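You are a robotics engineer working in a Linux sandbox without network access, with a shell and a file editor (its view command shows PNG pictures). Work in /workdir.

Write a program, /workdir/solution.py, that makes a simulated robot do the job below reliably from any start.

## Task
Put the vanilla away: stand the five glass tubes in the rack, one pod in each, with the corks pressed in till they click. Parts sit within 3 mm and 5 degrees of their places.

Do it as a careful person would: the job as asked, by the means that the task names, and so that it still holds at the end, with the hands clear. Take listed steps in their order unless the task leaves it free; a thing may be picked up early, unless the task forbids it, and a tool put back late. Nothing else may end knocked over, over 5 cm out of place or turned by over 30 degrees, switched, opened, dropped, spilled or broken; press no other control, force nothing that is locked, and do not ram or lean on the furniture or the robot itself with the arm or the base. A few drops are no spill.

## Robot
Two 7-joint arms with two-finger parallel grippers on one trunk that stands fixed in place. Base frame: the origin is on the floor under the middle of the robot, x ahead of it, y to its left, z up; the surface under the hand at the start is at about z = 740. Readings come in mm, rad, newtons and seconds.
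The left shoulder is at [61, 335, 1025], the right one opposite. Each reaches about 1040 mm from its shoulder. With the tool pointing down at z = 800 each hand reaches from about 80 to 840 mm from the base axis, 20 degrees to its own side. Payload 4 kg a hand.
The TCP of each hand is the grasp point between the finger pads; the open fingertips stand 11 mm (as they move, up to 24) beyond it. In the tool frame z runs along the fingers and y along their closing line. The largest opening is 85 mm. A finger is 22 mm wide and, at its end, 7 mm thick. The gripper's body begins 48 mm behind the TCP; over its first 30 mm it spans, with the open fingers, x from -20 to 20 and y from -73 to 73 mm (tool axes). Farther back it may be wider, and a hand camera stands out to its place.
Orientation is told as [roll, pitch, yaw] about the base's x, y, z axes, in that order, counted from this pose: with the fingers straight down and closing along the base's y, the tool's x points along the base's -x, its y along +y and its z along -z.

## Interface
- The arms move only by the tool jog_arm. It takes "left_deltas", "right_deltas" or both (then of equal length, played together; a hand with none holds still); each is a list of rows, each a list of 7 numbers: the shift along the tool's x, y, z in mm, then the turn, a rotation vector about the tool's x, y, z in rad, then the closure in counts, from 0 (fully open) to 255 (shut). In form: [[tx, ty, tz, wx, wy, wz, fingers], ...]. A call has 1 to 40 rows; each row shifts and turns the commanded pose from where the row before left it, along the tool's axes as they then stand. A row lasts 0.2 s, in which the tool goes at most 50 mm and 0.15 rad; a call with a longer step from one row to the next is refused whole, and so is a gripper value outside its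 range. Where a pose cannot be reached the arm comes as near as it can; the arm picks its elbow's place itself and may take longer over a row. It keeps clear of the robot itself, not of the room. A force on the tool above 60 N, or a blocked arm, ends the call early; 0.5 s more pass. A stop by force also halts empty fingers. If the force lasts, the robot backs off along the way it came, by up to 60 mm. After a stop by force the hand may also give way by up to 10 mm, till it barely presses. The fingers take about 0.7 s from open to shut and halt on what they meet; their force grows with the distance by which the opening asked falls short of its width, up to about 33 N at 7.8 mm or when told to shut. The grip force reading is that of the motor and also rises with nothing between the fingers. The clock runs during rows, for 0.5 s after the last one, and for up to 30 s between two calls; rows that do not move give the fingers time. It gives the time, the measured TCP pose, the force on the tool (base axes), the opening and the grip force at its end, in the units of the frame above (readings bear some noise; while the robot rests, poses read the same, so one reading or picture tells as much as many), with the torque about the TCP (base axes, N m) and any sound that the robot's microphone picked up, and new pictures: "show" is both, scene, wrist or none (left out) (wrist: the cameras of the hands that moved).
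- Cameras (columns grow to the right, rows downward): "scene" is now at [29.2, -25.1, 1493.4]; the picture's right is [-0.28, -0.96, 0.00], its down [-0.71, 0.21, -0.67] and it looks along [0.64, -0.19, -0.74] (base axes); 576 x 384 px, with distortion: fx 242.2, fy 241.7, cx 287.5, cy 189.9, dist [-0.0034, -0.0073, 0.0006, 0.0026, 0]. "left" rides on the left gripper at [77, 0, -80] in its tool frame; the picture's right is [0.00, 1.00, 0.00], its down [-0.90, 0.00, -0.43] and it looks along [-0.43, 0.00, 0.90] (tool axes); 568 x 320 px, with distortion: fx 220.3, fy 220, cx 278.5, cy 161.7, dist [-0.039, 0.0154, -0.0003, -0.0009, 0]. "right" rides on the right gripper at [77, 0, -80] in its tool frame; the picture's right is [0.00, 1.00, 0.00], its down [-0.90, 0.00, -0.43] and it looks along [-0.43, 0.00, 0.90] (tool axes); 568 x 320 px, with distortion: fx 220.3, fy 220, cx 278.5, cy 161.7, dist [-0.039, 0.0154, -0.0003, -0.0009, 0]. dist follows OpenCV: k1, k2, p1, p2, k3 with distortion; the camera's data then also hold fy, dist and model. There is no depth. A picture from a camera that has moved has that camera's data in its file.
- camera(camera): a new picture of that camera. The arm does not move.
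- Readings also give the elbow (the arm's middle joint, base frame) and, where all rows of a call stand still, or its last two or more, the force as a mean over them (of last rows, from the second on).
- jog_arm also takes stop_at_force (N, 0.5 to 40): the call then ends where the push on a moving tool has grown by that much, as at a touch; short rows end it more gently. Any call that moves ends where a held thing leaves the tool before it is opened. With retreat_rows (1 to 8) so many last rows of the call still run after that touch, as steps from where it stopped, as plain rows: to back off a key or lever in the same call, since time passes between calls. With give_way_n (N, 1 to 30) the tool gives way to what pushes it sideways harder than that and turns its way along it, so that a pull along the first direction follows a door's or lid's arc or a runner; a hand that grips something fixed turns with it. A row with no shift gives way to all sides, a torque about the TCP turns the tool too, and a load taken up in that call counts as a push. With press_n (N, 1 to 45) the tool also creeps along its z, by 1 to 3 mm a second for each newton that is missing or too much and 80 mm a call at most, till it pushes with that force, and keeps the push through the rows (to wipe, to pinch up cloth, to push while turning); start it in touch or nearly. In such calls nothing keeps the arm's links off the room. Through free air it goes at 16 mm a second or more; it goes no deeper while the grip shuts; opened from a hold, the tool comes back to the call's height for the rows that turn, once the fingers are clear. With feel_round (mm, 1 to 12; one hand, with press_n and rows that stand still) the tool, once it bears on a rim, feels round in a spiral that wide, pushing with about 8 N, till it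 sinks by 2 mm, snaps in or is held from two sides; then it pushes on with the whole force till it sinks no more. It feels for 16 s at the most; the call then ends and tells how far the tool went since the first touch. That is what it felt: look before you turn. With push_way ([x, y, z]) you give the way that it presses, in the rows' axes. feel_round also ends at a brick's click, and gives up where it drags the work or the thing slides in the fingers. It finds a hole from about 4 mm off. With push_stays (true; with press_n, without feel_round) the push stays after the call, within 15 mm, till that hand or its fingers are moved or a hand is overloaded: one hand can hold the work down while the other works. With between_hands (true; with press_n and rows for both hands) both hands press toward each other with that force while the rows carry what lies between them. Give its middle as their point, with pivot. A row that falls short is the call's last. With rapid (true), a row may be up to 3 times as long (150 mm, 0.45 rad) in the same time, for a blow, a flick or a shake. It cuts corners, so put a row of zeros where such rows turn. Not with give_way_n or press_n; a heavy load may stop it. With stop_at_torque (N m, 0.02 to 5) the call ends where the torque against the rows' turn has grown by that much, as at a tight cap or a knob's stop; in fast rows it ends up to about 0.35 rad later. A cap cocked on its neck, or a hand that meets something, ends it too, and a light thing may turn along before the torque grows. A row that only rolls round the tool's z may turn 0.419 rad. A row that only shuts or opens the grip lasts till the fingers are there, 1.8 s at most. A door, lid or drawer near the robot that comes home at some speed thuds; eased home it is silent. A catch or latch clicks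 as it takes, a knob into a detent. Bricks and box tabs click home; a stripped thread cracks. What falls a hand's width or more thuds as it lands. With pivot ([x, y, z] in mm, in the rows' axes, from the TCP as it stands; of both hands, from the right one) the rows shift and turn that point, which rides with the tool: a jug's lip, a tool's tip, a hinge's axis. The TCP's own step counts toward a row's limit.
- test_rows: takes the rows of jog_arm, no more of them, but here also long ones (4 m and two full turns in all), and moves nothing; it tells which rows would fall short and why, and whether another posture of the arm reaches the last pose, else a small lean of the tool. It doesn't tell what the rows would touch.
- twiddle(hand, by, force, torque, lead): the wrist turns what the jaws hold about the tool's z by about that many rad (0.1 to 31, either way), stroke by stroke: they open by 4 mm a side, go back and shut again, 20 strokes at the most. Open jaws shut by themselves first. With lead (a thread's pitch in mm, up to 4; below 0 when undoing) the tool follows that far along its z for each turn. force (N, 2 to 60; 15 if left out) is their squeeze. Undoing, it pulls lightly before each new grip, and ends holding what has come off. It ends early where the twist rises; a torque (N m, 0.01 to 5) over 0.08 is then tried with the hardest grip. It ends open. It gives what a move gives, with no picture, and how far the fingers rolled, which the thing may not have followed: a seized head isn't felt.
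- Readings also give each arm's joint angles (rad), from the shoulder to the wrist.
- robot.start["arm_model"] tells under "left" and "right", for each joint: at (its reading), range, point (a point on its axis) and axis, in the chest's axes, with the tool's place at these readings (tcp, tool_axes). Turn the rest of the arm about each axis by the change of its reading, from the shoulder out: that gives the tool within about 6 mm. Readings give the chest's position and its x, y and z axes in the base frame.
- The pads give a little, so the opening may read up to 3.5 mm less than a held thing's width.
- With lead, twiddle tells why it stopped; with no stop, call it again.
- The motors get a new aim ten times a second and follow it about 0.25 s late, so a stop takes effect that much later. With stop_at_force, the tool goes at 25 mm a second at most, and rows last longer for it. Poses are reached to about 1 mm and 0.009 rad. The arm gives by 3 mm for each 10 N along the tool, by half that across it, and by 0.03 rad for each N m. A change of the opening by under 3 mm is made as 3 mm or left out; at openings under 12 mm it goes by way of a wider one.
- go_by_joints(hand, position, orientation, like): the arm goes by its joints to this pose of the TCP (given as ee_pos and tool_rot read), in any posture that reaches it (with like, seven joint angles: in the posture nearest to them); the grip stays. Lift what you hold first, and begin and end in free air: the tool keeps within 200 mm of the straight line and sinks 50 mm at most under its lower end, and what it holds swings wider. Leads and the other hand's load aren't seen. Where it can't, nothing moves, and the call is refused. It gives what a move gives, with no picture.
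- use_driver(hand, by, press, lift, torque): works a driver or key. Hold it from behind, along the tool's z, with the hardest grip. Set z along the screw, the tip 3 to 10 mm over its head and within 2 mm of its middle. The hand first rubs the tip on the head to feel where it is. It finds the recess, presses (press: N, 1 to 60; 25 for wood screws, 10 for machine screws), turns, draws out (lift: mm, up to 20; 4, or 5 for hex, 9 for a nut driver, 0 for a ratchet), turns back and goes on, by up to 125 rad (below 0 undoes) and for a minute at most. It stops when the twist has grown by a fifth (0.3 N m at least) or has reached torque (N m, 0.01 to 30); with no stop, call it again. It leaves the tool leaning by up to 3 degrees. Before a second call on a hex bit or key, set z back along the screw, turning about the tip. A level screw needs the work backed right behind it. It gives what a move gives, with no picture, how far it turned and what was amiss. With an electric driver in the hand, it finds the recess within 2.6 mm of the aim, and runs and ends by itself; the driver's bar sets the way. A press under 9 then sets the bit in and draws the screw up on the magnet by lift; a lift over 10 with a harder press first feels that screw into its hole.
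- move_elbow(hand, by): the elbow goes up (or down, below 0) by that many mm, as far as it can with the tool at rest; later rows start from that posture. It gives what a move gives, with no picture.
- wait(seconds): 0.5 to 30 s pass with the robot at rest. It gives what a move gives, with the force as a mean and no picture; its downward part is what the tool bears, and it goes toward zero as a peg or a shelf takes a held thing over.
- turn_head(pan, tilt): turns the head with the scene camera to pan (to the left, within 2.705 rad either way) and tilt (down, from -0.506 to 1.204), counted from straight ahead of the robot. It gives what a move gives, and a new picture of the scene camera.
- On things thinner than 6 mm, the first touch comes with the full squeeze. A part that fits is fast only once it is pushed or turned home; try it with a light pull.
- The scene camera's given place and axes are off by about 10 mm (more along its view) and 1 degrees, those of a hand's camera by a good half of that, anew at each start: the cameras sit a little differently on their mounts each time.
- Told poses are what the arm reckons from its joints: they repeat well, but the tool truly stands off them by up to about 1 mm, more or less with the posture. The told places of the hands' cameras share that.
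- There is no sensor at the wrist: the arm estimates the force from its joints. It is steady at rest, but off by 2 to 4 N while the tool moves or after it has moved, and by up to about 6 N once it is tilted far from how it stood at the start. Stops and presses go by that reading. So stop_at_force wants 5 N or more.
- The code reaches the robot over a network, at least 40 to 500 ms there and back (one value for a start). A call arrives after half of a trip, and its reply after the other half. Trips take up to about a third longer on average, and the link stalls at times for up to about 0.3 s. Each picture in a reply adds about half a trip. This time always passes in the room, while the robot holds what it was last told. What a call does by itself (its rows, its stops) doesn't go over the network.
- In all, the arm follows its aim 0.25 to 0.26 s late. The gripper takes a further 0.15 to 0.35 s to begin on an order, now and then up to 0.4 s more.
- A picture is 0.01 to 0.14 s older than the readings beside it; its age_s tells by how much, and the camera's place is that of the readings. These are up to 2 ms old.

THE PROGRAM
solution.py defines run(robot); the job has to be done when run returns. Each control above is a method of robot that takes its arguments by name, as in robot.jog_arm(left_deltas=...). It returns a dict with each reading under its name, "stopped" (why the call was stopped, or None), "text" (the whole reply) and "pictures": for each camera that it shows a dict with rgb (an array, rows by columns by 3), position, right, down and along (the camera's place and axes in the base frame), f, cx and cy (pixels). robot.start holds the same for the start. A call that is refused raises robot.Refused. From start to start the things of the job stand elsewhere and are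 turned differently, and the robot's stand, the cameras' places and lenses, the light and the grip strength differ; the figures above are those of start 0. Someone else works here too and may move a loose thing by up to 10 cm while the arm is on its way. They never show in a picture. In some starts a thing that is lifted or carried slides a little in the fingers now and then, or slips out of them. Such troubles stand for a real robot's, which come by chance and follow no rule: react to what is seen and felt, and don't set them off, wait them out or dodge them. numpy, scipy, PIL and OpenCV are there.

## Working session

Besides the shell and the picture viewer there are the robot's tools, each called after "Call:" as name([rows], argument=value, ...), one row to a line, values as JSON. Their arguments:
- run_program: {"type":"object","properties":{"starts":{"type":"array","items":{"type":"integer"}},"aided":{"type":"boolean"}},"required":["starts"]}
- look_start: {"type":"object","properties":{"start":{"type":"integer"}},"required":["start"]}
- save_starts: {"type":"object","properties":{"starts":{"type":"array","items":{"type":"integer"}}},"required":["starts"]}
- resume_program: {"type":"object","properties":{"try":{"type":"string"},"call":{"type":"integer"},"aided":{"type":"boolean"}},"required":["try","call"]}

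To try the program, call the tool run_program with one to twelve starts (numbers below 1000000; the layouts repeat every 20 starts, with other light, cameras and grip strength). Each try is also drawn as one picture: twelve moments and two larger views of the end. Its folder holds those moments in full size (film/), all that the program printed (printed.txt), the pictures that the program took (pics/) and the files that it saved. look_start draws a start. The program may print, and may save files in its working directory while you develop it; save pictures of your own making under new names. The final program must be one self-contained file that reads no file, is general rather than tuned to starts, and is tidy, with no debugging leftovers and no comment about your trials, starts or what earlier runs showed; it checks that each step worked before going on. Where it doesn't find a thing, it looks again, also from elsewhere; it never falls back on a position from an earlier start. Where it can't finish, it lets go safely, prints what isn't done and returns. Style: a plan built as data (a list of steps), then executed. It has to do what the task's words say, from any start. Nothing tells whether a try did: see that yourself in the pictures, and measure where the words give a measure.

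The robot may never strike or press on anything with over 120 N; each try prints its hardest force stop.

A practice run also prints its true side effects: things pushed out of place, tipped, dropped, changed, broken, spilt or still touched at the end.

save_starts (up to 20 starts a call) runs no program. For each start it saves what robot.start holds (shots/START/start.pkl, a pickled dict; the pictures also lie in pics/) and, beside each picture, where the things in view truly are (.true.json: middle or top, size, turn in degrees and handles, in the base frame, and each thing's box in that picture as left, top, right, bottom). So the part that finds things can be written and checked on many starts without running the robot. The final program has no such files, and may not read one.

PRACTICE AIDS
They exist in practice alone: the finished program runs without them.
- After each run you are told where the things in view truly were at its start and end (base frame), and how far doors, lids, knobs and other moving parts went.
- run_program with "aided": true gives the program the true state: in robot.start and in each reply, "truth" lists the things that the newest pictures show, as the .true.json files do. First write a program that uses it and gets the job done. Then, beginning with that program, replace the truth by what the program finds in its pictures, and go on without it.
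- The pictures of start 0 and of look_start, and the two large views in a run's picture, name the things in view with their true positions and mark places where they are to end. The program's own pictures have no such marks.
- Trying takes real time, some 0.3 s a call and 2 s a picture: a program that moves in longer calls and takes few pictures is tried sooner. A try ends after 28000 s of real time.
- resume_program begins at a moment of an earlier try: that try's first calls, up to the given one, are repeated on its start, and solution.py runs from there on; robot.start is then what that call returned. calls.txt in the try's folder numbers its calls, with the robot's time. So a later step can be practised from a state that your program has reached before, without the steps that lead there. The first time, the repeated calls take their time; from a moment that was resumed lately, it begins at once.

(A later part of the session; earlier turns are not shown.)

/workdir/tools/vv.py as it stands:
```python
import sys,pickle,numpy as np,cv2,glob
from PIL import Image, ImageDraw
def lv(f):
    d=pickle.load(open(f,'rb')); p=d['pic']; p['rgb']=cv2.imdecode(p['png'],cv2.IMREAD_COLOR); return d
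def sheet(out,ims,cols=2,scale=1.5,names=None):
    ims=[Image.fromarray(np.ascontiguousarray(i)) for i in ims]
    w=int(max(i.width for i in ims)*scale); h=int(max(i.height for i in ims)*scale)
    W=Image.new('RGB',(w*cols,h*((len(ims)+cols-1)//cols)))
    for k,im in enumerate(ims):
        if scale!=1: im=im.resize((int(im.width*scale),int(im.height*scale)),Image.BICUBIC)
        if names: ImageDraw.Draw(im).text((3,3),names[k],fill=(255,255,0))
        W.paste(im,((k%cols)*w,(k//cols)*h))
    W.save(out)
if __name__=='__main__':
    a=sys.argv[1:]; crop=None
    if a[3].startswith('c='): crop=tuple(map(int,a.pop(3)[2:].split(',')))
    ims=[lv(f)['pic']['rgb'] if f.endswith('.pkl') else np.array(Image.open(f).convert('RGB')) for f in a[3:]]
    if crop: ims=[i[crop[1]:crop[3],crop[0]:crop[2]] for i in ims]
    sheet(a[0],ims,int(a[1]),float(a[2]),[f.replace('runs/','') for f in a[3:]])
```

```bash
cd /workdir; cat src/a_geometry.py src/b_things.py
```

```text
import math
import warnings
from dataclasses import dataclass, replace
from functools import cached_property, lru_cache

import cv2
import numpy as np
from scipy.spatial.transform import Rotation

UP = np.array([0.0, 0.0, 1.0])
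SIDES = ("left", "right")


class Setback(Exception):
    """A step did not work out; it may be tried again."""


# ---------------------------------------------------------------- geometry

def unit(v):
    v = np.asarray(v, float)
    return v / np.maximum(np.linalg.norm(v, axis=-1, keepdims=True), 1e-9)


def dist(a, b):
    return float(np.linalg.norm(np.subtract(a, b)))


def heading(deg):
    return np.array([math.cos(math.radians(deg)), math.sin(math.radians(deg)), 0.0])


def azimuth(v):
    return math.degrees(math.atan2(v[1], v[0]))


def angle(a, b):
    return math.degrees(math.acos(np.clip(unit(a) @ unit(b), -1, 1)))


def spin(vector):
    """The rotation matrix of a rotation vector."""
    return cv2.Rodrigues(np.asarray(vector, float))[0]


def spin_of(matrix):
    return Rotation.from_matrix(matrix).as_rotvec()


def turn(axis, deg):
    return spin(unit(axis) * math.radians(deg))


def at_height(p, z):
    return np.array([p[0], p[1], z], float)


def tool_axes(az, tilt=0.0, roll=0.0):
    """Fingers leaning `tilt` from straight down toward `az`; at no roll the camera is on that side."""
    t, h = math.radians(tilt), heading(az)
    z, x = h * math.sin(t) - UP * math.cos(t), h * math.cos(t) + UP * math.sin(t)
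    return np.column_stack([x, np.cross(z, x), z]) @ turn(UP, roll)


# ---------------------------------------------------------------- the things (mm)

TABLE = 740.0
HOLE_PITCH, RACK_TOP, RACK_FLOOR = 48.0, 88.0, 18.0
HALF_LENGTH = {"tube": 80.0, "pod": 67.0, "cork": 13.5}
RADIUS = {"tube": 11.7, "pod": 4.0, "cork": 13.5}
MOUTH = RACK_FLOOR + 2 * HALF_LENGTH["tube"]

# Boxes as (middle, half size) in the fixture's own frame, whose x points away from the robot.
BOXES = {
    "rack": (((0, 0, 9), (45, 135, 9)), ((0, 0, 21), (22, 135, 3)), ((0, 0, 83.5), (22, 135, 4.5)),
             ((0, 129, 48.5), (22, 6, 30.5)), ((0, -129, 48.5), (22, 6, 30.5))),
}


# Outlines as (place along the axis, radius), and the rings that show as edges.
PROFILE = {"tube": ((-80, 9.0), (-76, 11.6), (80, 11.6)),
           "pod": ((-67, 1.2), (-60, 2.2), (-50, 3.5), (-30, 4.3), (30, 4.3), (50, 3.5), (60, 2.2), (67, 1.2)),
           "cork": ((-13.5, 8.5), (-10, 9.4), (-2.5, 9.7), (-2.4, 13.5), (12, 13.5), (13.5, 12.3))}
RINGS = {"tube": ((-80, 9.0), (31.6, 11.8), (47.3, 11.8), (80, 11.6)), "pod": ((-67, 1.2), (67, 1.2)),
         "cork": ((-13.5, 8.5), (-2.4, 13.5), (12, 13.5))}
BOW = {"tube": 0.0, "pod": 3.4, "cork": 0.0}


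def solid_gap(excess):
    return np.linalg.norm(np.maximum(excess, 0), axis=-1) + np.minimum(excess.max(axis=-1), 0)


def square_to(axis):
    """Two unit vectors square to the axis and to each other."""
    u = unit(np.cross(axis, UP if abs(axis[2]) < 0.9 else [1.0, 0, 0]))
    return np.array([u, np.cross(axis, u)])


def line_edge(a, b, pitch):
    """Points along a straight edge, each with its tangent."""
    n = max(1, round(dist(a, b) / pitch))
    points = a + np.outer((np.arange(n) + 0.5) / n, np.subtract(b, a))
    return np.stack([points, np.tile(unit(np.subtract(b, a)), (n, 1))], 1)


def ring_edge(centre, radius, u, v, n):
    a = np.arange(n)[:, None] * 2 * math.pi / n
    return np.stack([centre + radius * (np.cos(a) * u + np.sin(a) * v), np.cos(a) * v - np.sin(a) * u], 1)


@lru_cache(maxsize=None)
def rack_edges():
    edges = []
    for middle, half in (BOXES["rack"][0], BOXES["rack"][2]):
        for axis in range(3):
            for signs in ((1, 1), (1, -1), (-1, 1), (-1, -1)):
                ends = [middle + np.insert(signs, axis, end) * np.array(half, float) for end in (-1, 1)]
                edges.append(line_edge(*ends, 6.0))
    for k in range(5):
        for radius, z in ((14.5, RACK_TOP), (12.5, RACK_TOP - 2)):
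            edges.append(ring_edge([0, (k - 2) * HOLE_PITCH, z], radius, *np.eye(3)[:2], 20))
    return np.vstack(edges)


@dataclass(eq=False)
class Fixture:
    """A thing made of boxes; `origin` is the middle of its foot, `normal` the azimuth of its x."""
    kind: str
    origin: np.ndarray
    normal: float

    def axes(self):
        return turn(UP, self.normal)

    def gap(self, points):
        local = (points - self.origin) @ self.axes()
        return np.min([solid_gap(np.abs(local - middle) - half) for middle, half in BOXES[self.kind]], 0)


class Rack(Fixture):
    def hole(self, k, height=RACK_TOP):
        """A point on the axis of hole k, counted from the right."""
        return self.origin + self.axes() @ [0, (k - 2) * HOLE_PITCH, height]

    def shifted(self, x):
        return Rack(self.kind, self.origin + [x[0], x[1], 0], self.normal + x[2])

    def edges(self, eye):
        return rack_edges() @ self.axes().T + [self.origin, np.zeros(3)]


@dataclass(eq=False)
class Part:
    """A tube, pod or cork. `axis` points to the end that belongs on top, `side` is where a pod's ends bend to."""
    kind: str
    centre: np.ndarray
    axis: np.ndarray
    side: np.ndarray

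    @classmethod
    def resting(cls, kind, centre, az=0.0, tilt=0.0, bend=1):
        return cls(kind, np.array(centre, float), turn(heading(az + 90), tilt) @ UP, bend * heading(az + 90))

    def along(self, s):
        bow = BOW[self.kind] * (np.square(s) / HALF_LENGTH[self.kind] ** 2 - 0.1)
        return self.centre + np.multiply.outer(s, self.axis) + np.multiply.outer(bow, self.side)

    @property
    def foot(self):
        return self.along(-HALF_LENGTH[self.kind])

    def from_tool(self, p, R):
        return Part(self.kind, p + R @ self.centre, R @ self.axis, R @ self.side)

    def to_tool(self, p, R):
        return self.from_tool(-R.T @ p, R.T)

    def shifted(self, x):
        """Moved by x[:3] mm and turned about its middle by x[3:] degrees."""
        R = spin(np.radians(x[3:]))
        return Part(self.kind, self.centre + x[:3], R @ self.axis, R @ self.side)

    def gap(self, points):
        s = (points - self.centre) @ self.axis
        across = np.linalg.norm(points - self.along(s), axis=-1) - np.interp(s, *zip(*PROFILE[self.kind]))
        return solid_gap(np.stack([across, np.abs(s) - HALF_LENGTH[self.kind]], -1))

    def cloud(self):
        half = HALF_LENGTH[self.kind]
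        ring = ring_edge(0, RADIUS[self.kind], self.side, np.cross(self.axis, self.side), 4)[:, 0]
        return (self.along(np.linspace(-half, half, 9))[:, None] + ring).reshape(-1, 3)

    def edges(self, eye):
        """Its two flanks as seen from the eye, and its rings."""
        half, (places, radii) = HALF_LENGTH[self.kind], zip(*PROFILE[self.kind])
        toward = eye - self.centre - self.axis * ((eye - self.centre) @ self.axis)
        facing = min(0.9, RADIUS[self.kind] / max(np.linalg.norm(toward), 1e-6))
        flank = np.cross(self.axis, unit(toward)) * math.sqrt(1 - facing ** 2)
        s = np.linspace(1.5 - half, half - 2.5, 9 if half < 20 else 28)[:, None] + [0, 0.01]
        edges = []
        for outward in (unit(toward) * facing + flank, unit(toward) * facing - flank):
            pair = self.along(s) + np.interp(s, places, radii)[..., None] * outward
            edges.append(np.stack([pair[:, 0], unit(pair[:, 1] - pair[:, 0])], 1))
        for place, radius in RINGS[self.kind]:
            count = 4 * math.ceil(radius / 2)
            edges.append(ring_edge(self.along(place), radius, self.side, np.cross(self.axis, self.side), count))
        return np.vstack(edges)
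```

```bash
cd /workdir; cat src/c_arm.py src/d_view.py
```

```text
# ---------------------------------------------------------------- the arms

TOOL_AT_REST = np.diag([-1.0, 1.0, -1.0])
MIRROR = {"left": np.eye(3), "right": np.diag([1.0, -1.0, 1.0])}
OUTWARD = {"left": 1, "right": -1}
SHOULDER = np.array([60.0, 330.0, 1025.0])
UPPER_ARM, FOREARM, HAND = 421.0, 314.0, 310.0
REACH = (275.0, 722.0)
JOINT_LIMITS = np.array([2.9, 2.1, 2.9, 2.45, 2.7, 1.92, 2.8])
FULL_OPENING, FINGERTIP, PINCH = 85.0, 23.5, 14.0


def arm_frames(side, q):
    """TCP, tool axes, elbow and wrist for these joint angles."""
    y = np.array([0.0, 1.0, 0.0])
    R = spin(-q[0] * UP) @ spin(q[1] * y) @ spin(q[2] * UP)
    elbow = SHOULDER + UPPER_ARM * R[:, 2]
    R = R @ spin(q[3] * y)
    wrist = elbow + FOREARM * R[:, 2]
    R = R @ spin(q[4] * UP) @ spin(q[5] * y) @ spin((q[6] + math.pi) * UP)
    M = MIRROR[side]
    return M @ (wrist + HAND * R[:, 2]), M @ R @ M, M @ elbow, M @ wrist


def posture(side, p, R):
    """Comfortable joint angles for a pose, with the elbow up and out; None if there are none."""
    def twist(a, b, about):
        return math.atan2(np.cross(a, b) @ about, a @ b)

    M = MIRROR[side]
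    p, R = M @ p, M @ R @ M
    z = R[:, 2]
    wrist = p - z * HAND
    span, line = dist(wrist, SHOULDER), unit(wrist - SHOULDER)
    if not REACH[0] <= span <= REACH[1] + 1:
        return None
    along = (UPPER_ARM ** 2 - FOREARM ** 2 + span ** 2) / (2 * span)
    up = unit(UP - line * line[2]) * math.sqrt(UPPER_ARM ** 2 - along ** 2)
    for swivel in (30, 45, 15, 60):
        elbow = SHOULDER + line * along + turn(line, -swivel) @ up
        upper, fore = unit(elbow - SHOULDER), unit(wrist - elbow)
        hinge2, hinge4 = unit(np.cross(UP, upper)), unit(np.cross(upper, fore))
        options = []
        for bend in (1, -1):
            hinge6 = bend * unit(np.cross(fore, z))
            q = np.array([-math.atan2(upper[1], upper[0]), math.acos(upper[2]), twist(hinge2, hinge4, upper),
                          math.acos(upper @ fore), twist(hinge4, hinge6, fore),
                          bend * math.radians(angle(fore, z)), twist(hinge6, -R[:, 1], z)])
            if np.all(np.abs(q) < JOINT_LIMITS):
                options.append(q)
        if options:
            return min(options, key=lambda q: 2 * q[4] ** 2 + q[6] ** 2)
    return None


def within_reach(side, p, R):
    """The place p, drawn level toward the shoulder as far as the arm's length asks."""
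    offset = p - R[:, 2] * HAND - MIRROR[side] @ SHOULDER
    level = np.linalg.norm(offset[:2])
    limit = math.sqrt(max(REACH[1] ** 2 - offset[2] ** 2, 0))
    return p - at_height(offset, 0) * max(0.0, 1 - limit / level)


def shift_joints(side, q, p):
    """Joint angles like q that put the TCP at p; only shoulder and elbow change."""
    q, free = q.copy(), [0, 1, 3]
    for _ in range(15):
        here = arm_frames(side, q)[0]
        if dist(here, p) < 1:
            break
        J = np.column_stack([arm_frames(side, q + 1e-3 * np.eye(7)[i])[0] - here for i in free]) * 1e3
        q[free] += np.clip(np.linalg.solve(J.T @ J + 100 * np.eye(3), J.T @ (p - here)), -0.2, 0.2)
    return q


def straight(start, end, step):
    """Poses along a straight move, without the first."""
    (p0, R0), (p1, R1) = start, end
    w = spin_of(R0.T @ R1)
    n = max(1, math.ceil(max(dist(p0, p1) / step, np.linalg.norm(w) / 0.13)))
    return [(p0 + (p1 - p0) * i / n, R0 @ spin(w * i / n)) for i in range(1, n + 1)]


@lru_cache(maxsize=None)
def hand_cloud(opening):
    """Points on the surface of a hand with its camera, in the tool frame."""
    def block(x, y, z, pitch=11.0):
        grids = [np.linspace(a, b, 1 + math.ceil(abs(b - a) / pitch)) for a, b in (x, y, z)]
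        points = np.stack(np.meshgrid(*grids), -1).reshape(-1, 3)
        return points[((points == points.min(0)) | (points == points.max(0))).any(1)]

    w = opening / 2
    link = np.linspace([0, w + 31, -25], [0, 62 + w / 6, -72], 6)
    finger = np.vstack([block((-11, 11), (w, w + 7), (12, FINGERTIP)), block((-11, 11), (w, w + 11), (-15, 12)),
                        block((-14, 14), (w, w + 31), (-35, -20), 14), link + [8, 0, 0], link - [8, 0, 0]])
    wrist = [heading(a) * (38 if z > -140 else 46) + UP * z for a in range(0, 360, 24) for z in range(-310, -90, 21)]
    return np.vstack([finger, finger * [1, -1, 1], block((-20, 20), (-42, 42), (-100, -48), 16), wrist,
                      block((62, 100), (-18, 18), (-122, -86), 14), block((45, 87), (-48, 48), (-178, -148), 16),
                      block((-57, -35), (-20, 20), (-127, -86), 14)])


def clearance(poses, cloud, obstacles):
    points = np.vstack([p + cloud @ R.T for p, R in poses])
    return min((float(thing.gap(points).min()) for thing in obstacles), default=math.inf)


class Arm:
    """One arm. It keeps track of the commanded pose, which the rows of jog_arm build on."""

    def __init__(self, robot, side):
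        self.robot, self.side, self.reply = robot, side, robot.start
        self.aim, self.opening, self.held = self.pose(), FULL_OPENING, None

    def read(self, name):
        return np.array(self.reply[f"{self.side}_{name}"], float)

    def pose(self):
        return self.read("ee_pos"), Rotation.from_euler("xyz", self.read("tool_rot")).as_matrix() @ TOOL_AT_REST

    def miss(self):
        (p, R), (p_aim, R_aim) = self.pose(), self.aim
        return dist(p, p_aim), float(np.linalg.norm(spin_of(R.T @ R_aim)))

    def cloud(self):
        if self.held is None:
            return hand_cloud(round(self.opening))
        return np.vstack([hand_cloud(round(2 * RADIUS[self.held.kind])), self.held.cloud()])

    def limbs(self):
        p, R = self.pose()
        wrist = p - R[:, 2] * HAND
        spread = R[:, 1] * max(28.0, float(self.read("width")) / 2)
        limbs = [Limb(self.read("elbow"), wrist, 52), Limb(wrist, p - R[:, 2] * 110, 48),
                 Limb(p + R @ [-35, 0, -105], p + R @ [78, 0, -105], 30),
                 Limb(p + R @ [65, -28, -163], p + R @ [65, 28, -163], 28),
                 Limb(p - R[:, 2] * 60 + spread, p - R[:, 2] * 60 - spread, 40),
                 Limb(p - R[:, 2] * 60, p + R[:, 2] * 5, 24)]
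        return limbs + ([self.held.from_tool(p, R)] if self.held else [])

    def follow(self, poses, **options):
        """Go through the poses, a row each. Tells why the move stopped early, if it did."""
        closure = round(255 * (1 - self.opening / FULL_OPENING))
        for first in range(0, len(poses), 40):
            rows, (p0, R0) = [], self.aim
            for p1, R1 in poses[first:first + 40]:
                rows.append([*(R0.T @ (p1 - p0)).tolist(), *spin_of(R0.T @ R1).tolist(), closure])
                p0, R0 = p1, R1
            self.reply = self.robot.jog_arm(**{f"{self.side}_deltas": rows}, **options)
            stopped = self.reply["stopped"]
            if stopped and "row's line" in stopped:
                way = unit(p0 - self.aim[0])
                self.aim = (self.aim[0] + way * (way @ (self.pose()[0] - self.aim[0])), R0)
            else:
                self.aim = self.pose() if stopped else (p0, R0)
            if stopped:
                return stopped
        return None

    def slide(self, p, R=None, step=40.0, **options):
        return self.follow(straight(self.aim, (p, self.aim[1] if R is None else R), step), **options)

    def grip(self, opening):
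        self.opening = opening
        self.follow([self.aim])
        return float(self.read("width"))

    def by_joints(self, p, R, q):
        with warnings.catch_warnings():
            warnings.simplefilter("ignore")
            angles = Rotation.from_matrix(R @ TOOL_AT_REST).as_euler("xyz")
        self.reply = self.robot.go_by_joints(hand=self.side, position=p.tolist(), orientation=angles.tolist(),
                                             like=q.tolist())
        self.aim = self.pose() if self.reply["stopped"] else (p, R)
        return self.reply["stopped"]

    def sweep(self, p, R, height):
        """A way to the pose that rises to `height`, crosses while the wrist's joints turn evenly, and sinks."""
        (p0, R0), side = self.aim, self.side
        start = (within_reach(side, at_height(p0, max(p0[2], height)), R0), R0)
        end = (within_reach(side, at_height(p, max(p[2], height)), R), R)
        q0, q1 = shift_joints(side, self.read("joint angles"), start[0]), posture(side, *end)
        if q1 is None:
            return None
        if np.linalg.norm(spin_of(R0.T @ R)) < 0.7 and np.abs(q1 - q0)[4:].max() < 1.5:
            cross = straight(start, end, 45.0)
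        else:
            w0, w1 = (spin_of(arm_frames(side, q)[1].T @ axes) for q, axes in ((q0, R0), (q1, R)))
            cross = [start]
            for t in np.linspace(0, 1, 9)[1:]:
                place = start[0] + (end[0] - start[0]) * t
                axes = arm_frames(side, shift_joints(side, q0 + (q1 - q0) * t, place))[1]
                cross.append((place, axes @ spin(w0 + (w1 - w0) * t)))
            cross = evenly(cross)
        rise = straight(self.aim, start, 45.0) if dist(p0, start[0]) > 1 else []
        sink = straight(end, (p, R), 40.0) if dist(p, end[0]) > 1 else []
        return rise, cross, sink


def evenly(corners):
    """Rows of even length through a list of poses, without the first."""
    legs = list(zip(corners, corners[1:]))
    cost = np.cumsum([0] + [max(dist(a[0], b[0]) / 45, np.linalg.norm(spin_of(a[1].T @ b[1])) / 0.13, 1e-6)
                            for a, b in legs])
    poses = []
    for s in np.linspace(0, cost[-1], math.ceil(cost[-1]) + 1)[1:]:
        i = min(int(np.searchsorted(cost, s)), len(legs)) - 1
        ((p0, R0), (p1, R1)), t = legs[i], (s - cost[i]) / (cost[i + 1] - cost[i])
        poses.append((p0 + (p1 - p0) * t, R0 @ spin(spin_of(R0.T @ R1) * t)))
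    return poses


# ---------------------------------------------------------------- pictures and edges

OPPONENT = np.array([[1, 1, 1], [4, -4, 0], [0, 4, -4]], np.float32) / 3


class View:
    """A picture freed of distortion, with the place that it was taken from."""

    def __init__(self, picture, mount=np.zeros(6), blockers=()):
        self.K = np.array([[picture["f"], 0, picture["cx"]], [0, picture["fy"], picture["cy"]], [0, 0, 1]])
        self.size = picture["rgb"].shape[1::-1]
        maps = cv2.initUndistortRectifyMap(self.K, np.array(picture["dist"]), None, self.K, self.size, cv2.CV_32FC1)
        self.rgb = cv2.remap(picture["rgb"], *maps, cv2.INTER_CUBIC).astype(np.float32)
        self.colour = cv2.GaussianBlur(self.rgb @ OPPONENT.T, (0, 0), 0.7)
        self.told = (np.array(picture["position"], float),
                     np.column_stack([picture[name] for name in ("right", "down", "along")]))
        self.blockers = list(blockers)
        self.remount(mount)

    def remount(self, mount):
        """Correct the told place by a shift (mm) and a turn (degrees) in the camera's own axes."""
        eye, axes = self.told
        self.eye, self.axes = eye + axes @ mount[:3], axes @ spin(np.radians(mount[3:]))

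    def project(self, points):
        local = (points - self.eye) @ (self.axes @ self.K.T)
        return local[..., :2] / np.maximum(local[..., 2:], 1.0)

    def trace(self, edges):
        """Pixels and unit normals of edge points."""
        pixels = self.project(edges[..., 0, :])
        way = unit(self.project(edges[..., 0, :] + 0.1 * edges[..., 1, :]) - pixels)
        return pixels, way[..., ::-1] * [1, -1]

    def frames(self, points, margin=4):
        pixels = self.project(points)
        return ((pixels > margin) & (pixels < np.subtract(self.size, margin + 1))).all(-1)

    def sees(self, points, solids=()):
        """Which points lie in the picture with nothing known in front of them."""
        seen = self.frames(points)
        steps = np.linspace(0.1, 0.97, 40) ** 2
        rays = points[seen, None] + (self.eye - points[seen])[:, None] * np.r_[0.002, 0.005, steps][:, None]
        for solid in [*solids, *self.blockers]:
            clear = solid.gap(rays).min(-1) > -0.2
            seen[seen], rays = clear, rays[clear]
        return seen

    @cached_property
    def edginess(self):
        """Each pixel's edge direction as a vector at twice the angle, of length 0 (flat) to 1 (clear edge)."""
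        gx, gy = (cv2.Sobel(self.colour, cv2.CV_32F, *order, scale=1 / 8) for order in ((1, 0), (0, 1)))
        xx, xy, yy = (cv2.GaussianBlur(product.sum(-1), (0, 0), 0.6) for product in (gx * gx, gx * gy, gy * gy))
        return np.dstack([xx - yy, 2 * xy]) / (xx + yy + self.faint(self.colour[..., 0]) ** 2)[..., None]

    @staticmethod
    def faint(brightness):
        """The slope in grey levels per pixel at which an edge counts half."""
        return 1.2 + 0.02 * brightness

    def support(self, edges, blur=0.0):
        """How well the picture bears out each edge point, from -1 to 1."""
        pixels, n = self.trace(edges)
        field = lookup(cv2.GaussianBlur(self.edginess, (0, 0), blur) if blur else self.edginess, pixels)
        return field[..., 0] * (n[..., 0] ** 2 - n[..., 1] ** 2) + field[..., 1] * 2 * n[..., 0] * n[..., 1]

    def nearest_edges(self, pixels, normals, reach):
        """For each point, the offset along its normal to the likeliest edge, and a weight for it."""
        offsets = np.arange(-math.ceil(2 * reach) - 1, math.ceil(2 * reach) + 1.1, 0.5)
        line = pixels[:, None] + offsets[:, None] * normals[:, None]
        aside = normals[:, None, ::-1] * [1, -1]
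        profile = sum(lookup(self.colour, line + s * aside) for s in (-1.5, 0, 1.5)) / 3
        slope = np.linalg.norm(np.gradient(profile, 0.5, axis=1), axis=-1)
        before, here, after = slope[:, :-2], slope[:, 1:-1], slope[:, 2:]
        peak = (here > before) & (here >= after)
        place = offsets[1:-1] + 0.25 * (after - before) / np.maximum(2 * here - before - after, 1e-6) * peak
        weight = peak * here ** 2 / (here ** 2 + (2 * self.faint(profile[:, 1:-1, 0])) ** 2)
        weight *= np.exp(-0.5 * (place / reach) ** 2)
        best = np.arange(len(pixels)), weight.argmax(1)
        return place[best], weight[best]


def lookup(image, pixels):
    """The image's values at any array of pixels."""
    flat = pixels.reshape(-1, 2).astype(np.float32)
    rows = np.resize(flat, (len(flat) // 1024 + 1, 1024, 2))
    values = cv2.remap(image, rows, None, cv2.INTER_LINEAR)
    return values.reshape(-1, *image.shape[2:])[:len(flat)].reshape(*pixels.shape[:-1], *image.shape[2:])


def align(views, edges_for, spread, reaches=(3, 3, 2, 2, 1.2, 1.2, 0.8, 0.8)):
    """The parameters for which the edges, one array for each view, lie best on the pictures' edges.

    They start at zero and are held near it according to `spread`.
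    """
    def traced(x):
        return [view.trace(edges) for view, edges in zip(views, edges_for(x))]

    x, stiffness = np.zeros(len(spread)), np.diag(1 / np.square(spread, dtype=float))
    for reach in reaches:
        nudged = [np.vstack([pixels for pixels, _ in traced(x + 0.01 * step)]) for step in np.eye(len(x))]
        now = traced(x)
        pixels, normals = (np.vstack(part) for part in zip(*now))
        offset, weight = np.hstack([view.nearest_edges(*trace, reach) for view, trace in zip(views, now)])
        J = np.column_stack([((moved - pixels) * normals).sum(1) / 0.01 for moved in nudged])
        base = weight
        for _ in range(4):
            step = np.linalg.solve(J.T * weight @ J + stiffness, J.T * weight @ offset - stiffness @ x)
            weight = base / (1 + ((J @ step - offset) / (0.6 * reach)) ** 2)
        x = x + step
    edges_for(x)
    return x
```

```bash
cd /workdir; cat src/x_aided.py; cat tools/lib.py; cat tools/fake.py
```

```text
import pickle
KIND = {'glass tube': 'tube', 'whole vanilla pod': 'pod', 'cork stopper': 'cork', 'tube rack': 'rack'}
class Spy:
    def __init__(s, robot):
        s.r, s.start, s.Refused = robot, robot.start, robot.Refused; s.n = 0; s.truth = robot.start.get('truth'); s.last = dict(robot.start); s.tag = ''; s.shots = []; s.rel = {}
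    def __getattr__(s, name):
        def call(**kw):
            rep = getattr(s.r, name)(**kw); s.n += 1
            s.last.update({k: v for k, v in rep.items() if k != 'pictures'})
            side = kw.get('hand') or kw.get('camera') or ('left' if 'left_deltas' in kw else 'right')
            if name == 'camera':
                pic = dict(rep['pictures'][side]); pic['png'] = cv2.imencode('.png', pic.pop('rgb'))[1]
                pickle.dump(dict(pic=pic, cam=side, tag=s.tag, truth=rep.get('truth'), readings={k: v for k, v in s.last.items() if k not in ('text', 'truth', 'arm_model')}), open(f'v{s.n:04d}_{s.tag}_{side}.pkl', 'wb'))
            elif name != 'test_rows':
                print(s.n, rep['time_s'], name[:3], side[0], s.tag, len(kw.get(side + '_deltas', [])), rep[side + '_ee_pos'], 'w', rep[side + '_width'], 'F', rep[side + '_wrist_force'], np.round(rep[side + '_joint angles'], 2).tolist(), (rep['stopped'] or '')[:110], {k: v for k, v in rep.items() if k == 'heard' or 'short' in k or 'reach' in k} or '')
            T = rep.get('truth')
            if T and s.truth and len(T) == len(s.truth):
                for i, (a, b) in enumerate(zip(s.truth, T)):
                    held = None
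                    for h in SIDES:
                        p = np.array(s.last[h + '_ee_pos']); R = Rotation.from_euler('xyz', s.last[h + '_tool_rot']).as_matrix() @ TOOL_AT_REST
                        loc = R.T @ (b['centre'] - p)
                        if s.last[h + '_grasp_force'] > 5 and s.last[h + '_width'] > 2 and np.linalg.norm(loc) < 70 and abs(loc[1]) < 8 and b['name'] != 'tube rack' and abs(s.last[h + '_width'] - b['size'][0]) < 3: held = (loc, angle(R[:, 0], UP))
                    if held:
                        if i not in s.rel or dist(s.rel[i], held[0]) > 1.6 or abs(b['tilt'] - a['tilt']) > 1: print('      HELD' if i not in s.rel or dist(s.rel[i], held[0]) <= 1.6 else '      SLID', i, KIND[b['name']], held[0].round(1), 'tilt', b['tilt'], 'tool x from up %.1f' % held[1]); s.rel[i] = held[0]
                    else:
                        s.rel.pop(i, None)
                        if dist(a['centre'], b['centre']) > 1.8 or abs(a['tilt'] - b['tilt']) > 1: print('      MOVED', i, KIND[b['name']], a['centre'], a['yaw'], a['tilt'], '->', b['centre'], b['yaw'], b['tilt'])
            if T and len(T) == 16: s.truth = T
            return rep
        return call

class Job:
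    def __init__(s, robot):
        s.robot = robot; s.arms = {h: Arm(robot, h) for h in SIDES}; s.skip = set(); s.refresh()
    def refresh(s):
        s.parts = []
        for i, t in enumerate(s.robot.truth):
            k = KIND[t['name']]; c = np.array(t['centre'])
            if k == 'rack': s.rack = Rack(at_height(c, TABLE), t['yaw'] + 90); continue
            a = math.radians(t['tilt']); c[2] = np.mean(t['foot_top_z'])
            P = Part(k, c, heading(t['yaw'] + 90) * math.sin(a) + UP * math.cos(a)); P.i = i; s.parts.append(P)
    def loose(s, kind):
        s.refresh(); return [P for P in s.parts if P.kind == kind and P.centre[2] < 790 and P.i not in s.skip]
    def obstacles(s, arm, but=None):
        other = s.arms['left' if arm.side == 'right' else 'right']
        return [s.rack] + [P for P in s.parts if but is None or P.i != but.i] + other.limbs()
    def shot(s, cam, tag):
        s.robot.tag = tag; s.robot.camera(camera=cam)
    def travel(s, arm, p, R, but=None):
        s.refresh(); obs = s.obstacles(arm, but); cloud = arm.cloud()
        for h in np.arange(min(p[2], arm.aim[0][2]), 1130, 20):
            way = arm.sweep(p, R, h)
            if way and clearance(way[1], cloud, obs) > 18 and min((a + cloud @ B.T)[:, 2].min() for a, B in way[1]) > 795: break
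        else: raise Setback('no way')
        r = arm.follow(way[0] + way[1] + way[2])
        if r: raise Setback(r)
        q = posture(arm.side, p, R)
        print('     planned', q.round(2).tolist(), 'miss', np.round(arm.miss(), 3), 'h', h)
        if arm.miss()[0] > 5 or arm.miss()[1] > .04: arm.by_joints(p, R, q)
        if abs(arm.read('joint angles')[2] + .7) > .75: arm.by_joints(p, R, q)
    def watch(s, side, hole, tag):
        arm = s.arms[side]; o = OUTWARD[side]
        R = tool_axes(s.rack.normal - o * 50, 40, o * 90)
        cam = hole - heading(s.rack.normal - o * 45) * 185 + UP * 190
        s.robot.tag = 'watch'; arm.opening = 10; s.travel(arm, cam - R @ [77, 0, -80], R)
    def park(s, side):
        s.robot.tag = 'park'; s.travel(s.arms[side], np.array([470, OUTWARD[side] * 420, 1000.0]), tool_axes(0, 15))
    def pick(s, arm, kind, choose):
        for _ in range(4):
            P = choose(); s.robot.tag = 'look_' + kind
            view = tool_axes(0, 15); v = within_reach(arm.side, at_height(P.centre, 880) + [0, 0, 0], view)
            g = s.grasp(arm, P)
            if g is None: s.skip.add(P.i); raise Setback('no grasp')
            p, R, w = g; arm.opening = w
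            s.travel(arm, within_reach(arm.side, p + UP * 70, R), R); s.shot(arm.side, 'pre_' + kind)
            Q = [Q for Q in s.loose(kind) if Q.i == P.i][0]
            if dist(Q.centre, P.centre) < 2: break
        r = arm.slide(p, step=25)
        if r: raise Setback(r)
        s.shot(arm.side, 'at_' + kind)
        s.robot.tag = 'grip'
        if arm.grip(0) < 3: raise Setback('empty')
        arm.held = P.to_tool(*arm.pose()); return P
    def grasp(s, arm, P):
        obs = s.obstacles(arm, P); az = azimuth(P.axis); opts = []
        if P.kind == 'cork':
            if P.axis[2] < .9: return None
            for tilt in (12, 0):
                for a in (0, 30, -30, 60, -60, 90, -90):
                    R = tool_axes(a, tilt); opts.append((P.along(6) - R[:, 2] * PINCH, R, 38))
        else:
            for roll in (0, 8, -8, 14, -14):
                R = turn(P.axis, roll) @ tool_axes(az, 0); opts.append((P.along(25 if P.kind == 'tube' else 27) - R[:, 2] * PINCH, R, 35 if P.kind == 'tube' else 22))
        for need in (6, 3):
            for p, R, w in opts:
                if posture(arm.side, p, R) is not None and clearance([(p, R), (p + UP * 20, R), (p + UP * 45, R)], hand_cloud(w), obs) > need: return p, R, w
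    def over(s, arm, foot, azs):
        for az in azs:
            H = arm.held; tilt = 90 - math.degrees(math.atan2(-H.axis[2], H.axis[0]))
            R = tool_axes(az, tilt); p = foot - R @ H.foot
            if posture(arm.side, p, R) is not None and posture(arm.side, p - UP * (20 if H.kind == 'cork' else 80), R) is not None: return p, R
        raise Setback('no place')
    def item(s, kind, k):
        side = 'left' if kind == 'tube' else 'right'; o = OUTWARD[side]; arm = s.arms[side]; eye = 'right' if kind == 'tube' else 'left'
        if not s.loose(kind): return
        P = s.pick(arm, kind, lambda: min(s.loose(kind), key=lambda P: o * P.centre[1]))
        s.robot.tag = 'lift'
        r = arm.slide(within_reach(side, arm.aim[0] + UP * 45, arm.aim[1]))
        if r: raise Setback(r)
        s.shot(side, 'lifted_' + kind)
        level = RACK_TOP if kind == 'tube' else MOUTH
        azs = [s.rack.normal - o * a for a in ((45, 55, 65, 75) if kind != 'cork' else (40, 55, 20))]
        s.watch(eye, s.rack.hole(k, level if kind != 'cork' else level - 50), kind)
        s.robot.tag = 'carry'; s.travel(arm, *s.over(arm, s.rack.hole(k, level + 22), azs), but=P)
        s.shot(side, 'held_' + kind); s.shot(eye, 'seen_' + kind)
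        s.refresh(); Q = [Q for Q in s.parts if Q.i == P.i][0]
        s.robot.tag = 'insert'
        p, R = arm.aim; off = at_height(s.rack.hole(k) - Q.centre, 0) if Q.axis[2] > .9995 else np.zeros(3)
        if np.linalg.norm(off) < 1.5: off *= 0
        r = arm.slide(p + off - UP * 14)
        if r: raise Setback(r)
        p = arm.aim[0]
        if kind == 'tube': arm.slide(p - UP * 82, step=10, stop_at_force=7)
        if kind == 'pod': arm.slide(at_height(p, 935), step=10, stop_at_force=7)
        if kind == 'cork':
            arm.slide(p - UP * 23, step=4, stop_at_force=7)
            for _ in range(7):
                arm.slide(arm.aim[0] - UP * (8 if _ == 0 else 3), step=3)
                if 'snap' in arm.reply.get('heard', ''): break
            arm.aim = (arm.aim[0], R); arm.slide(at_height(arm.aim[0], arm.pose()[0][2] + 1))
        s.robot.tag = 'release'; arm.held = None; arm.grip({'tube': 32, 'pod': 18, 'cork': 35}[kind])
        arm.slide(arm.aim[0] + (UP * 45 if kind == 'cork' else -R[:, 2] * 40 + UP * 10))
        s.shot(side, 'placed_' + kind)
        if k in (1, 3): s.shot(eye, 'after_' + kind)

def run(robot):
    np.set_printoptions(suppress=True)
    robot = Spy(robot); J = Job(robot); L, Rr = J.arms['left'], J.arms['right']
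    for side in SIDES:
        robot.tag = 'start'; A = J.arms[side]
        J.travel(A, np.array([520, OUTWARD[side] * 290, 1020.0]), tool_axes(0, 20)); J.shot(side, 'survey')
    J.shot('scene', 'survey')
    for side in SIDES:
        A = J.arms[side]; o = OUTWARD[side]; c = J.rack.hole(2)
        for az, tilt, roll, d in ((-o * 20, 15, 0, 230), (-o * 40, 20, o * 80, 230), (-o * 30, 20, -o * 70, 230), (-o * 50, 60, 0, 210)):
            R = tool_axes(az, tilt, roll); look = R @ unit([-.3, 0, .95]); robot.tag = 'calib'
            p = c - look * d - R @ [77, 0, -80]
            if posture(side, p, R) is None: print('   no posture', az, tilt, roll); continue
            try: J.travel(A, p, R); J.shot(side, 'calib')
            except Setback as e: print('SETBACK', e)
        J.park(side)
    for kind, order in (('tube', range(5)), ('pod', range(4, -1, -1)), ('cork', range(5))):
        for k in order:
            for attempt in range(2):
                try: J.item(kind, k); break
                except Setback as e:
                    print('SETBACK', kind, k, e)
                    for cam in ('scene', 'left', 'right'): J.shot(cam, 'trouble')
                    A = L if kind == 'tube' else Rr
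                    if A.read('width') > 3 and A.held is not None: print('holding; quit'); return
                    A.held = None; A.grip(30); A.slide(A.aim[0] + UP * 30)
        J.park('left'); J.park('right')
        for cam in ('scene', 'right'): J.shot(cam, 'done_' + kind)
    print([(KIND[t['name']], t['centre'], t['tilt']) for t in robot.truth])
import sys,glob,json,time,os; sys.path.insert(0,'/workdir/tools')
from vv import *
for _f in sorted(glob.glob('/workdir/src/[a-w]_*.py')): exec(compile(open(_f).read(),_f,'exec'))
np.set_printoptions(suppress=True,precision=2,linewidth=200)
RUNS=[2,3,4,5,7,8,9,10,11,12,13]
def files(n,pat): return sorted(glob.glob(f'/workdir/runs/008_start{n}/v*_{pat}.pkl'))
def true_rack(d):
    t=[t for t in d['truth'] if t['name']=='tube rack'][0]; return Rack('rack',at_height(t['centre'],TABLE),t['yaw']+90)
def draw(view,edges_list,scale=3,crop=None,gain=None):
    im=view.rgb.copy(); 
    if crop is not None: x0,y0,x1,y1=crop; im=im[y0:y1,x0:x1]
    else: x0=y0=0
    if gain is None: gain=min(2.5,230/np.percentile(im,98))
    im=cv2.resize(np.clip(im*gain,0,255).astype(np.uint8),None,fx=scale,fy=scale,interpolation=cv2.INTER_CUBIC)
    for e,col in edges_list:
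        for p in view.project(e[:,0] if e.ndim==3 else e):
            q=(p-[x0,y0]+.5)*scale-.5
            if np.abs(q).max()<5000: cv2.circle(im,(int(round(q[0]*8)),int(round(q[1]*8))),9,col,-1,cv2.LINE_AA,3)
    return im
def around(view,P,r):
    u,v=view.project(np.array(P,float)); u=int(np.clip(u,r,view.size[0]-r)); v=int(np.clip(v,r,view.size[1]-r)); return (u-r,v-r,u+r,v+r)
def tool_pose(d,side):
    r=d['readings']; return np.array(r[side+'_ee_pos']),Rotation.from_euler('xyz',r[side+'_tool_rot']).as_matrix()@TOOL_AT_REST
def mounts(): return pickle.load(open('/workdir/out/mounts.pkl','rb'))
def plane_img(v,o,u,w,ur,wr,res):
    a=np.arange(ur[0],ur[1],res); b=np.arange(wr[0],wr[1],res)
    return lookup(v.rgb,v.project(np.array(o,float)+a[None,:,None]*u+b[:,None,None]*w))
def gridded(im,ur,vr,res,step=10,gain=None):
    if gain is None: gain=230/np.percentile(im,99)
    im=np.ascontiguousarray(np.clip(im*gain,0,255).astype(np.uint8))
    for u in range(int(np.ceil(ur[0]/step))*step,int(np.ceil(ur[1])),step):
        x=int(round((u-ur[0])/res)); im[:,x:x+1][::4]=(0,255,255); cv2.putText(im,str(u),(x+1,10),0,0.36,(255,255,0))
    for v in range(int(np.ceil(vr[0]/step))*step,int(np.ceil(vr[1])),step):
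        y=int(round((v-vr[0])/res)); im[y:y+1,::4]=(0,255,255); cv2.putText(im,str(v),(1,y-1),0,0.36,(255,255,0))
    return im
CAM_A=np.array([[0,1,0],[-.9025,0,-.4307],[-.4307,0,.9025]]).T
def hand_view(d,mount=np.zeros(6)):
    p,R=tool_pose(d,d['cam']); c=dict(d['pic']); c['position']=p+R@[77,0,-80.3]
    for i,k in enumerate(('right','down','along')): c[k]=R@CAM_A[:,i]
    return View(c,mount)
KIND = {'glass tube': 'tube', 'whole vanilla pod': 'pod', 'cork stopper': 'cork'}
def true_parts(d,kind=None):
    out=[]
    for t in d['truth']:
        k=KIND.get(t['name'])
        if k and kind in (None,k):
            c=np.array(t['centre']); a=math.radians(t['tilt']); c[2]=np.mean(t['foot_top_z']); out.append((k,c,heading(t['yaw']+90)*math.sin(a)+UP*math.cos(a),t))
    return out
def tp(P):
    k,c,a,t=P; return Part.resting(k,c,t['yaw']+90,t['tilt'])
def fit_part(P,views,spread,reaches=(3,3,2,2,1.2,1.2,.8,.8)):
    seen=[v.sees(P.edges(v.eye)[:,0],[P]) for v in views]
    x=align(views,lambda x:[P.shifted(x).edges(v.eye)[s] for v,s in zip(views,seen)],spread,reaches); Q=P.shifted(x)
    return Q,x,[float(v.support(Q.edges(v.eye)[s]).mean()) for v,s in zip(views,seen)]
# kinematic stand-in for dry runs of the motion code (no physics)
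import sys, json, pickle, numpy as np, os
sys.path.insert(0,'/workdir/tools'); import kin
from scipy.spatial.transform import Rotation as Rot
R0=np.diag([-1.,1,-1])
class Refused(Exception): pass
class Fake:
    Refused=Refused
    def __init__(s,n):
        s.start=pickle.load(open(f'/workdir/shots/{n}/start.pkl','rb'))
        s.T=json.load(open(f'/workdir/shots/{n}/pics/000_scene.true.json'))['things']; s.start['truth']=json.loads(json.dumps(s.T))
        s.q={h:np.array(s.start[h+'_joint angles']) for h in ('left','right')}; s.cmd={h:list(kin.fk(h,s.q[h])[:2]) for h in s.q}; s.w={h:85. for h in s.q}; s.t=0; s.held={}
        for h in s.q: s.cmd[h]=[np.array(s.start[h+'_ee_pos']),Rot.from_euler('xyz',s.start[h+'_tool_rot']).as_matrix()@R0]
    def rep(s):
        r={'stopped':None,'time_s':round(s.t,1),'text':'','pictures':{}}
        for h in s.q:
            P,R,pts,_=kin.fk(h,s.q[h])
            r.update({h+'_ee_pos':P.round(1).tolist(),h+'_tool_rot':Rot.from_matrix(R@R0).as_euler('xyz').tolist(),h+'_width':s.w[h],h+'_grasp_force':0,h+'_wrist_force':[0,0,0],h+'_joint angles':s.q[h].tolist(),h+'_elbow':pts[3].tolist()})
            if h in s.held:
                t,c,a=s.held[h]; c=P+R@c; a=R@a; t['centre']=c.round(1).tolist(); t['tilt']=round(np.degrees(np.arccos(min(1,a[2])))); t['foot_top_z']=[c[2],c[2]]; t['yaw']=np.degrees(np.arctan2(a[1],a[0]))-90
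        r['truth']=json.loads(json.dumps(s.T)); return r
    def camera(s,camera): r=s.rep(); r['pictures']={camera:s.start['pictures'][camera]}; return r
    def jog_arm(s,**kw):
        h='left' if 'left_deltas' in kw else 'right'; rows=kw[h+'_deltas']; assert 1<=len(rows)<=40
        for r in rows:
            assert np.linalg.norm(r[:3])<=50 and np.linalg.norm(r[3:6])<=.15,r
            p,R=s.cmd[h]; s.cmd[h]=[p+R@r[:3],R@Rot.from_rotvec(r[3:6]).as_matrix()]
            s.q[h]=kin.ik(h,*s.cmd[h],s.q[h],it=15)[0]; s.t+=.2
        s.t+=.6; w=85*(1-rows[-1][6]/255); p,R=s.cmd[h]
        if w==0 and h not in s.held:
            t=min(s.T,key=lambda t:np.linalg.norm(t['centre']-p)); a=np.radians([t['tilt'],t['yaw']+90])
            s.held[h]=(t,R.T@(t['centre']-p),R.T@[np.sin(a[0])*np.cos(a[1]),np.sin(a[0])*np.sin(a[1]),np.cos(a[0])]); s.w[h]=t['size'][0]
        if w>0:
            if h in s.held:
                t=s.held.pop(h)[0]; z={'g':838,'w':829,'c':920}[t['name'][0]]; t['centre'][2]=z; t['foot_top_z']=[z,z]
            s.w[h]=w
        r=s.rep()
        if h in s.held and s.held[h][0]['name'][0]=='c' and 850<s.held[h][0]['centre'][2]<915: r['heard']='snap'
        return r
    def go_by_joints(s,hand,position,orientation,like):
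        s.cmd[hand]=[np.array(position),Rot.from_euler('xyz',orientation).as_matrix()@R0]; s.q[hand]=kin.ik(hand,*s.cmd[hand],like)[0]; s.t+=3; return s.rep()
if __name__=='__main__':
    import runpy,warnings; warnings.simplefilter('ignore')
    os.makedirs('/tmp/fk',exist_ok=True); os.chdir('/tmp/fk')
    runpy.run_path('/workdir/solution.py')['run'](Fake(int(sys.argv[1])))
```

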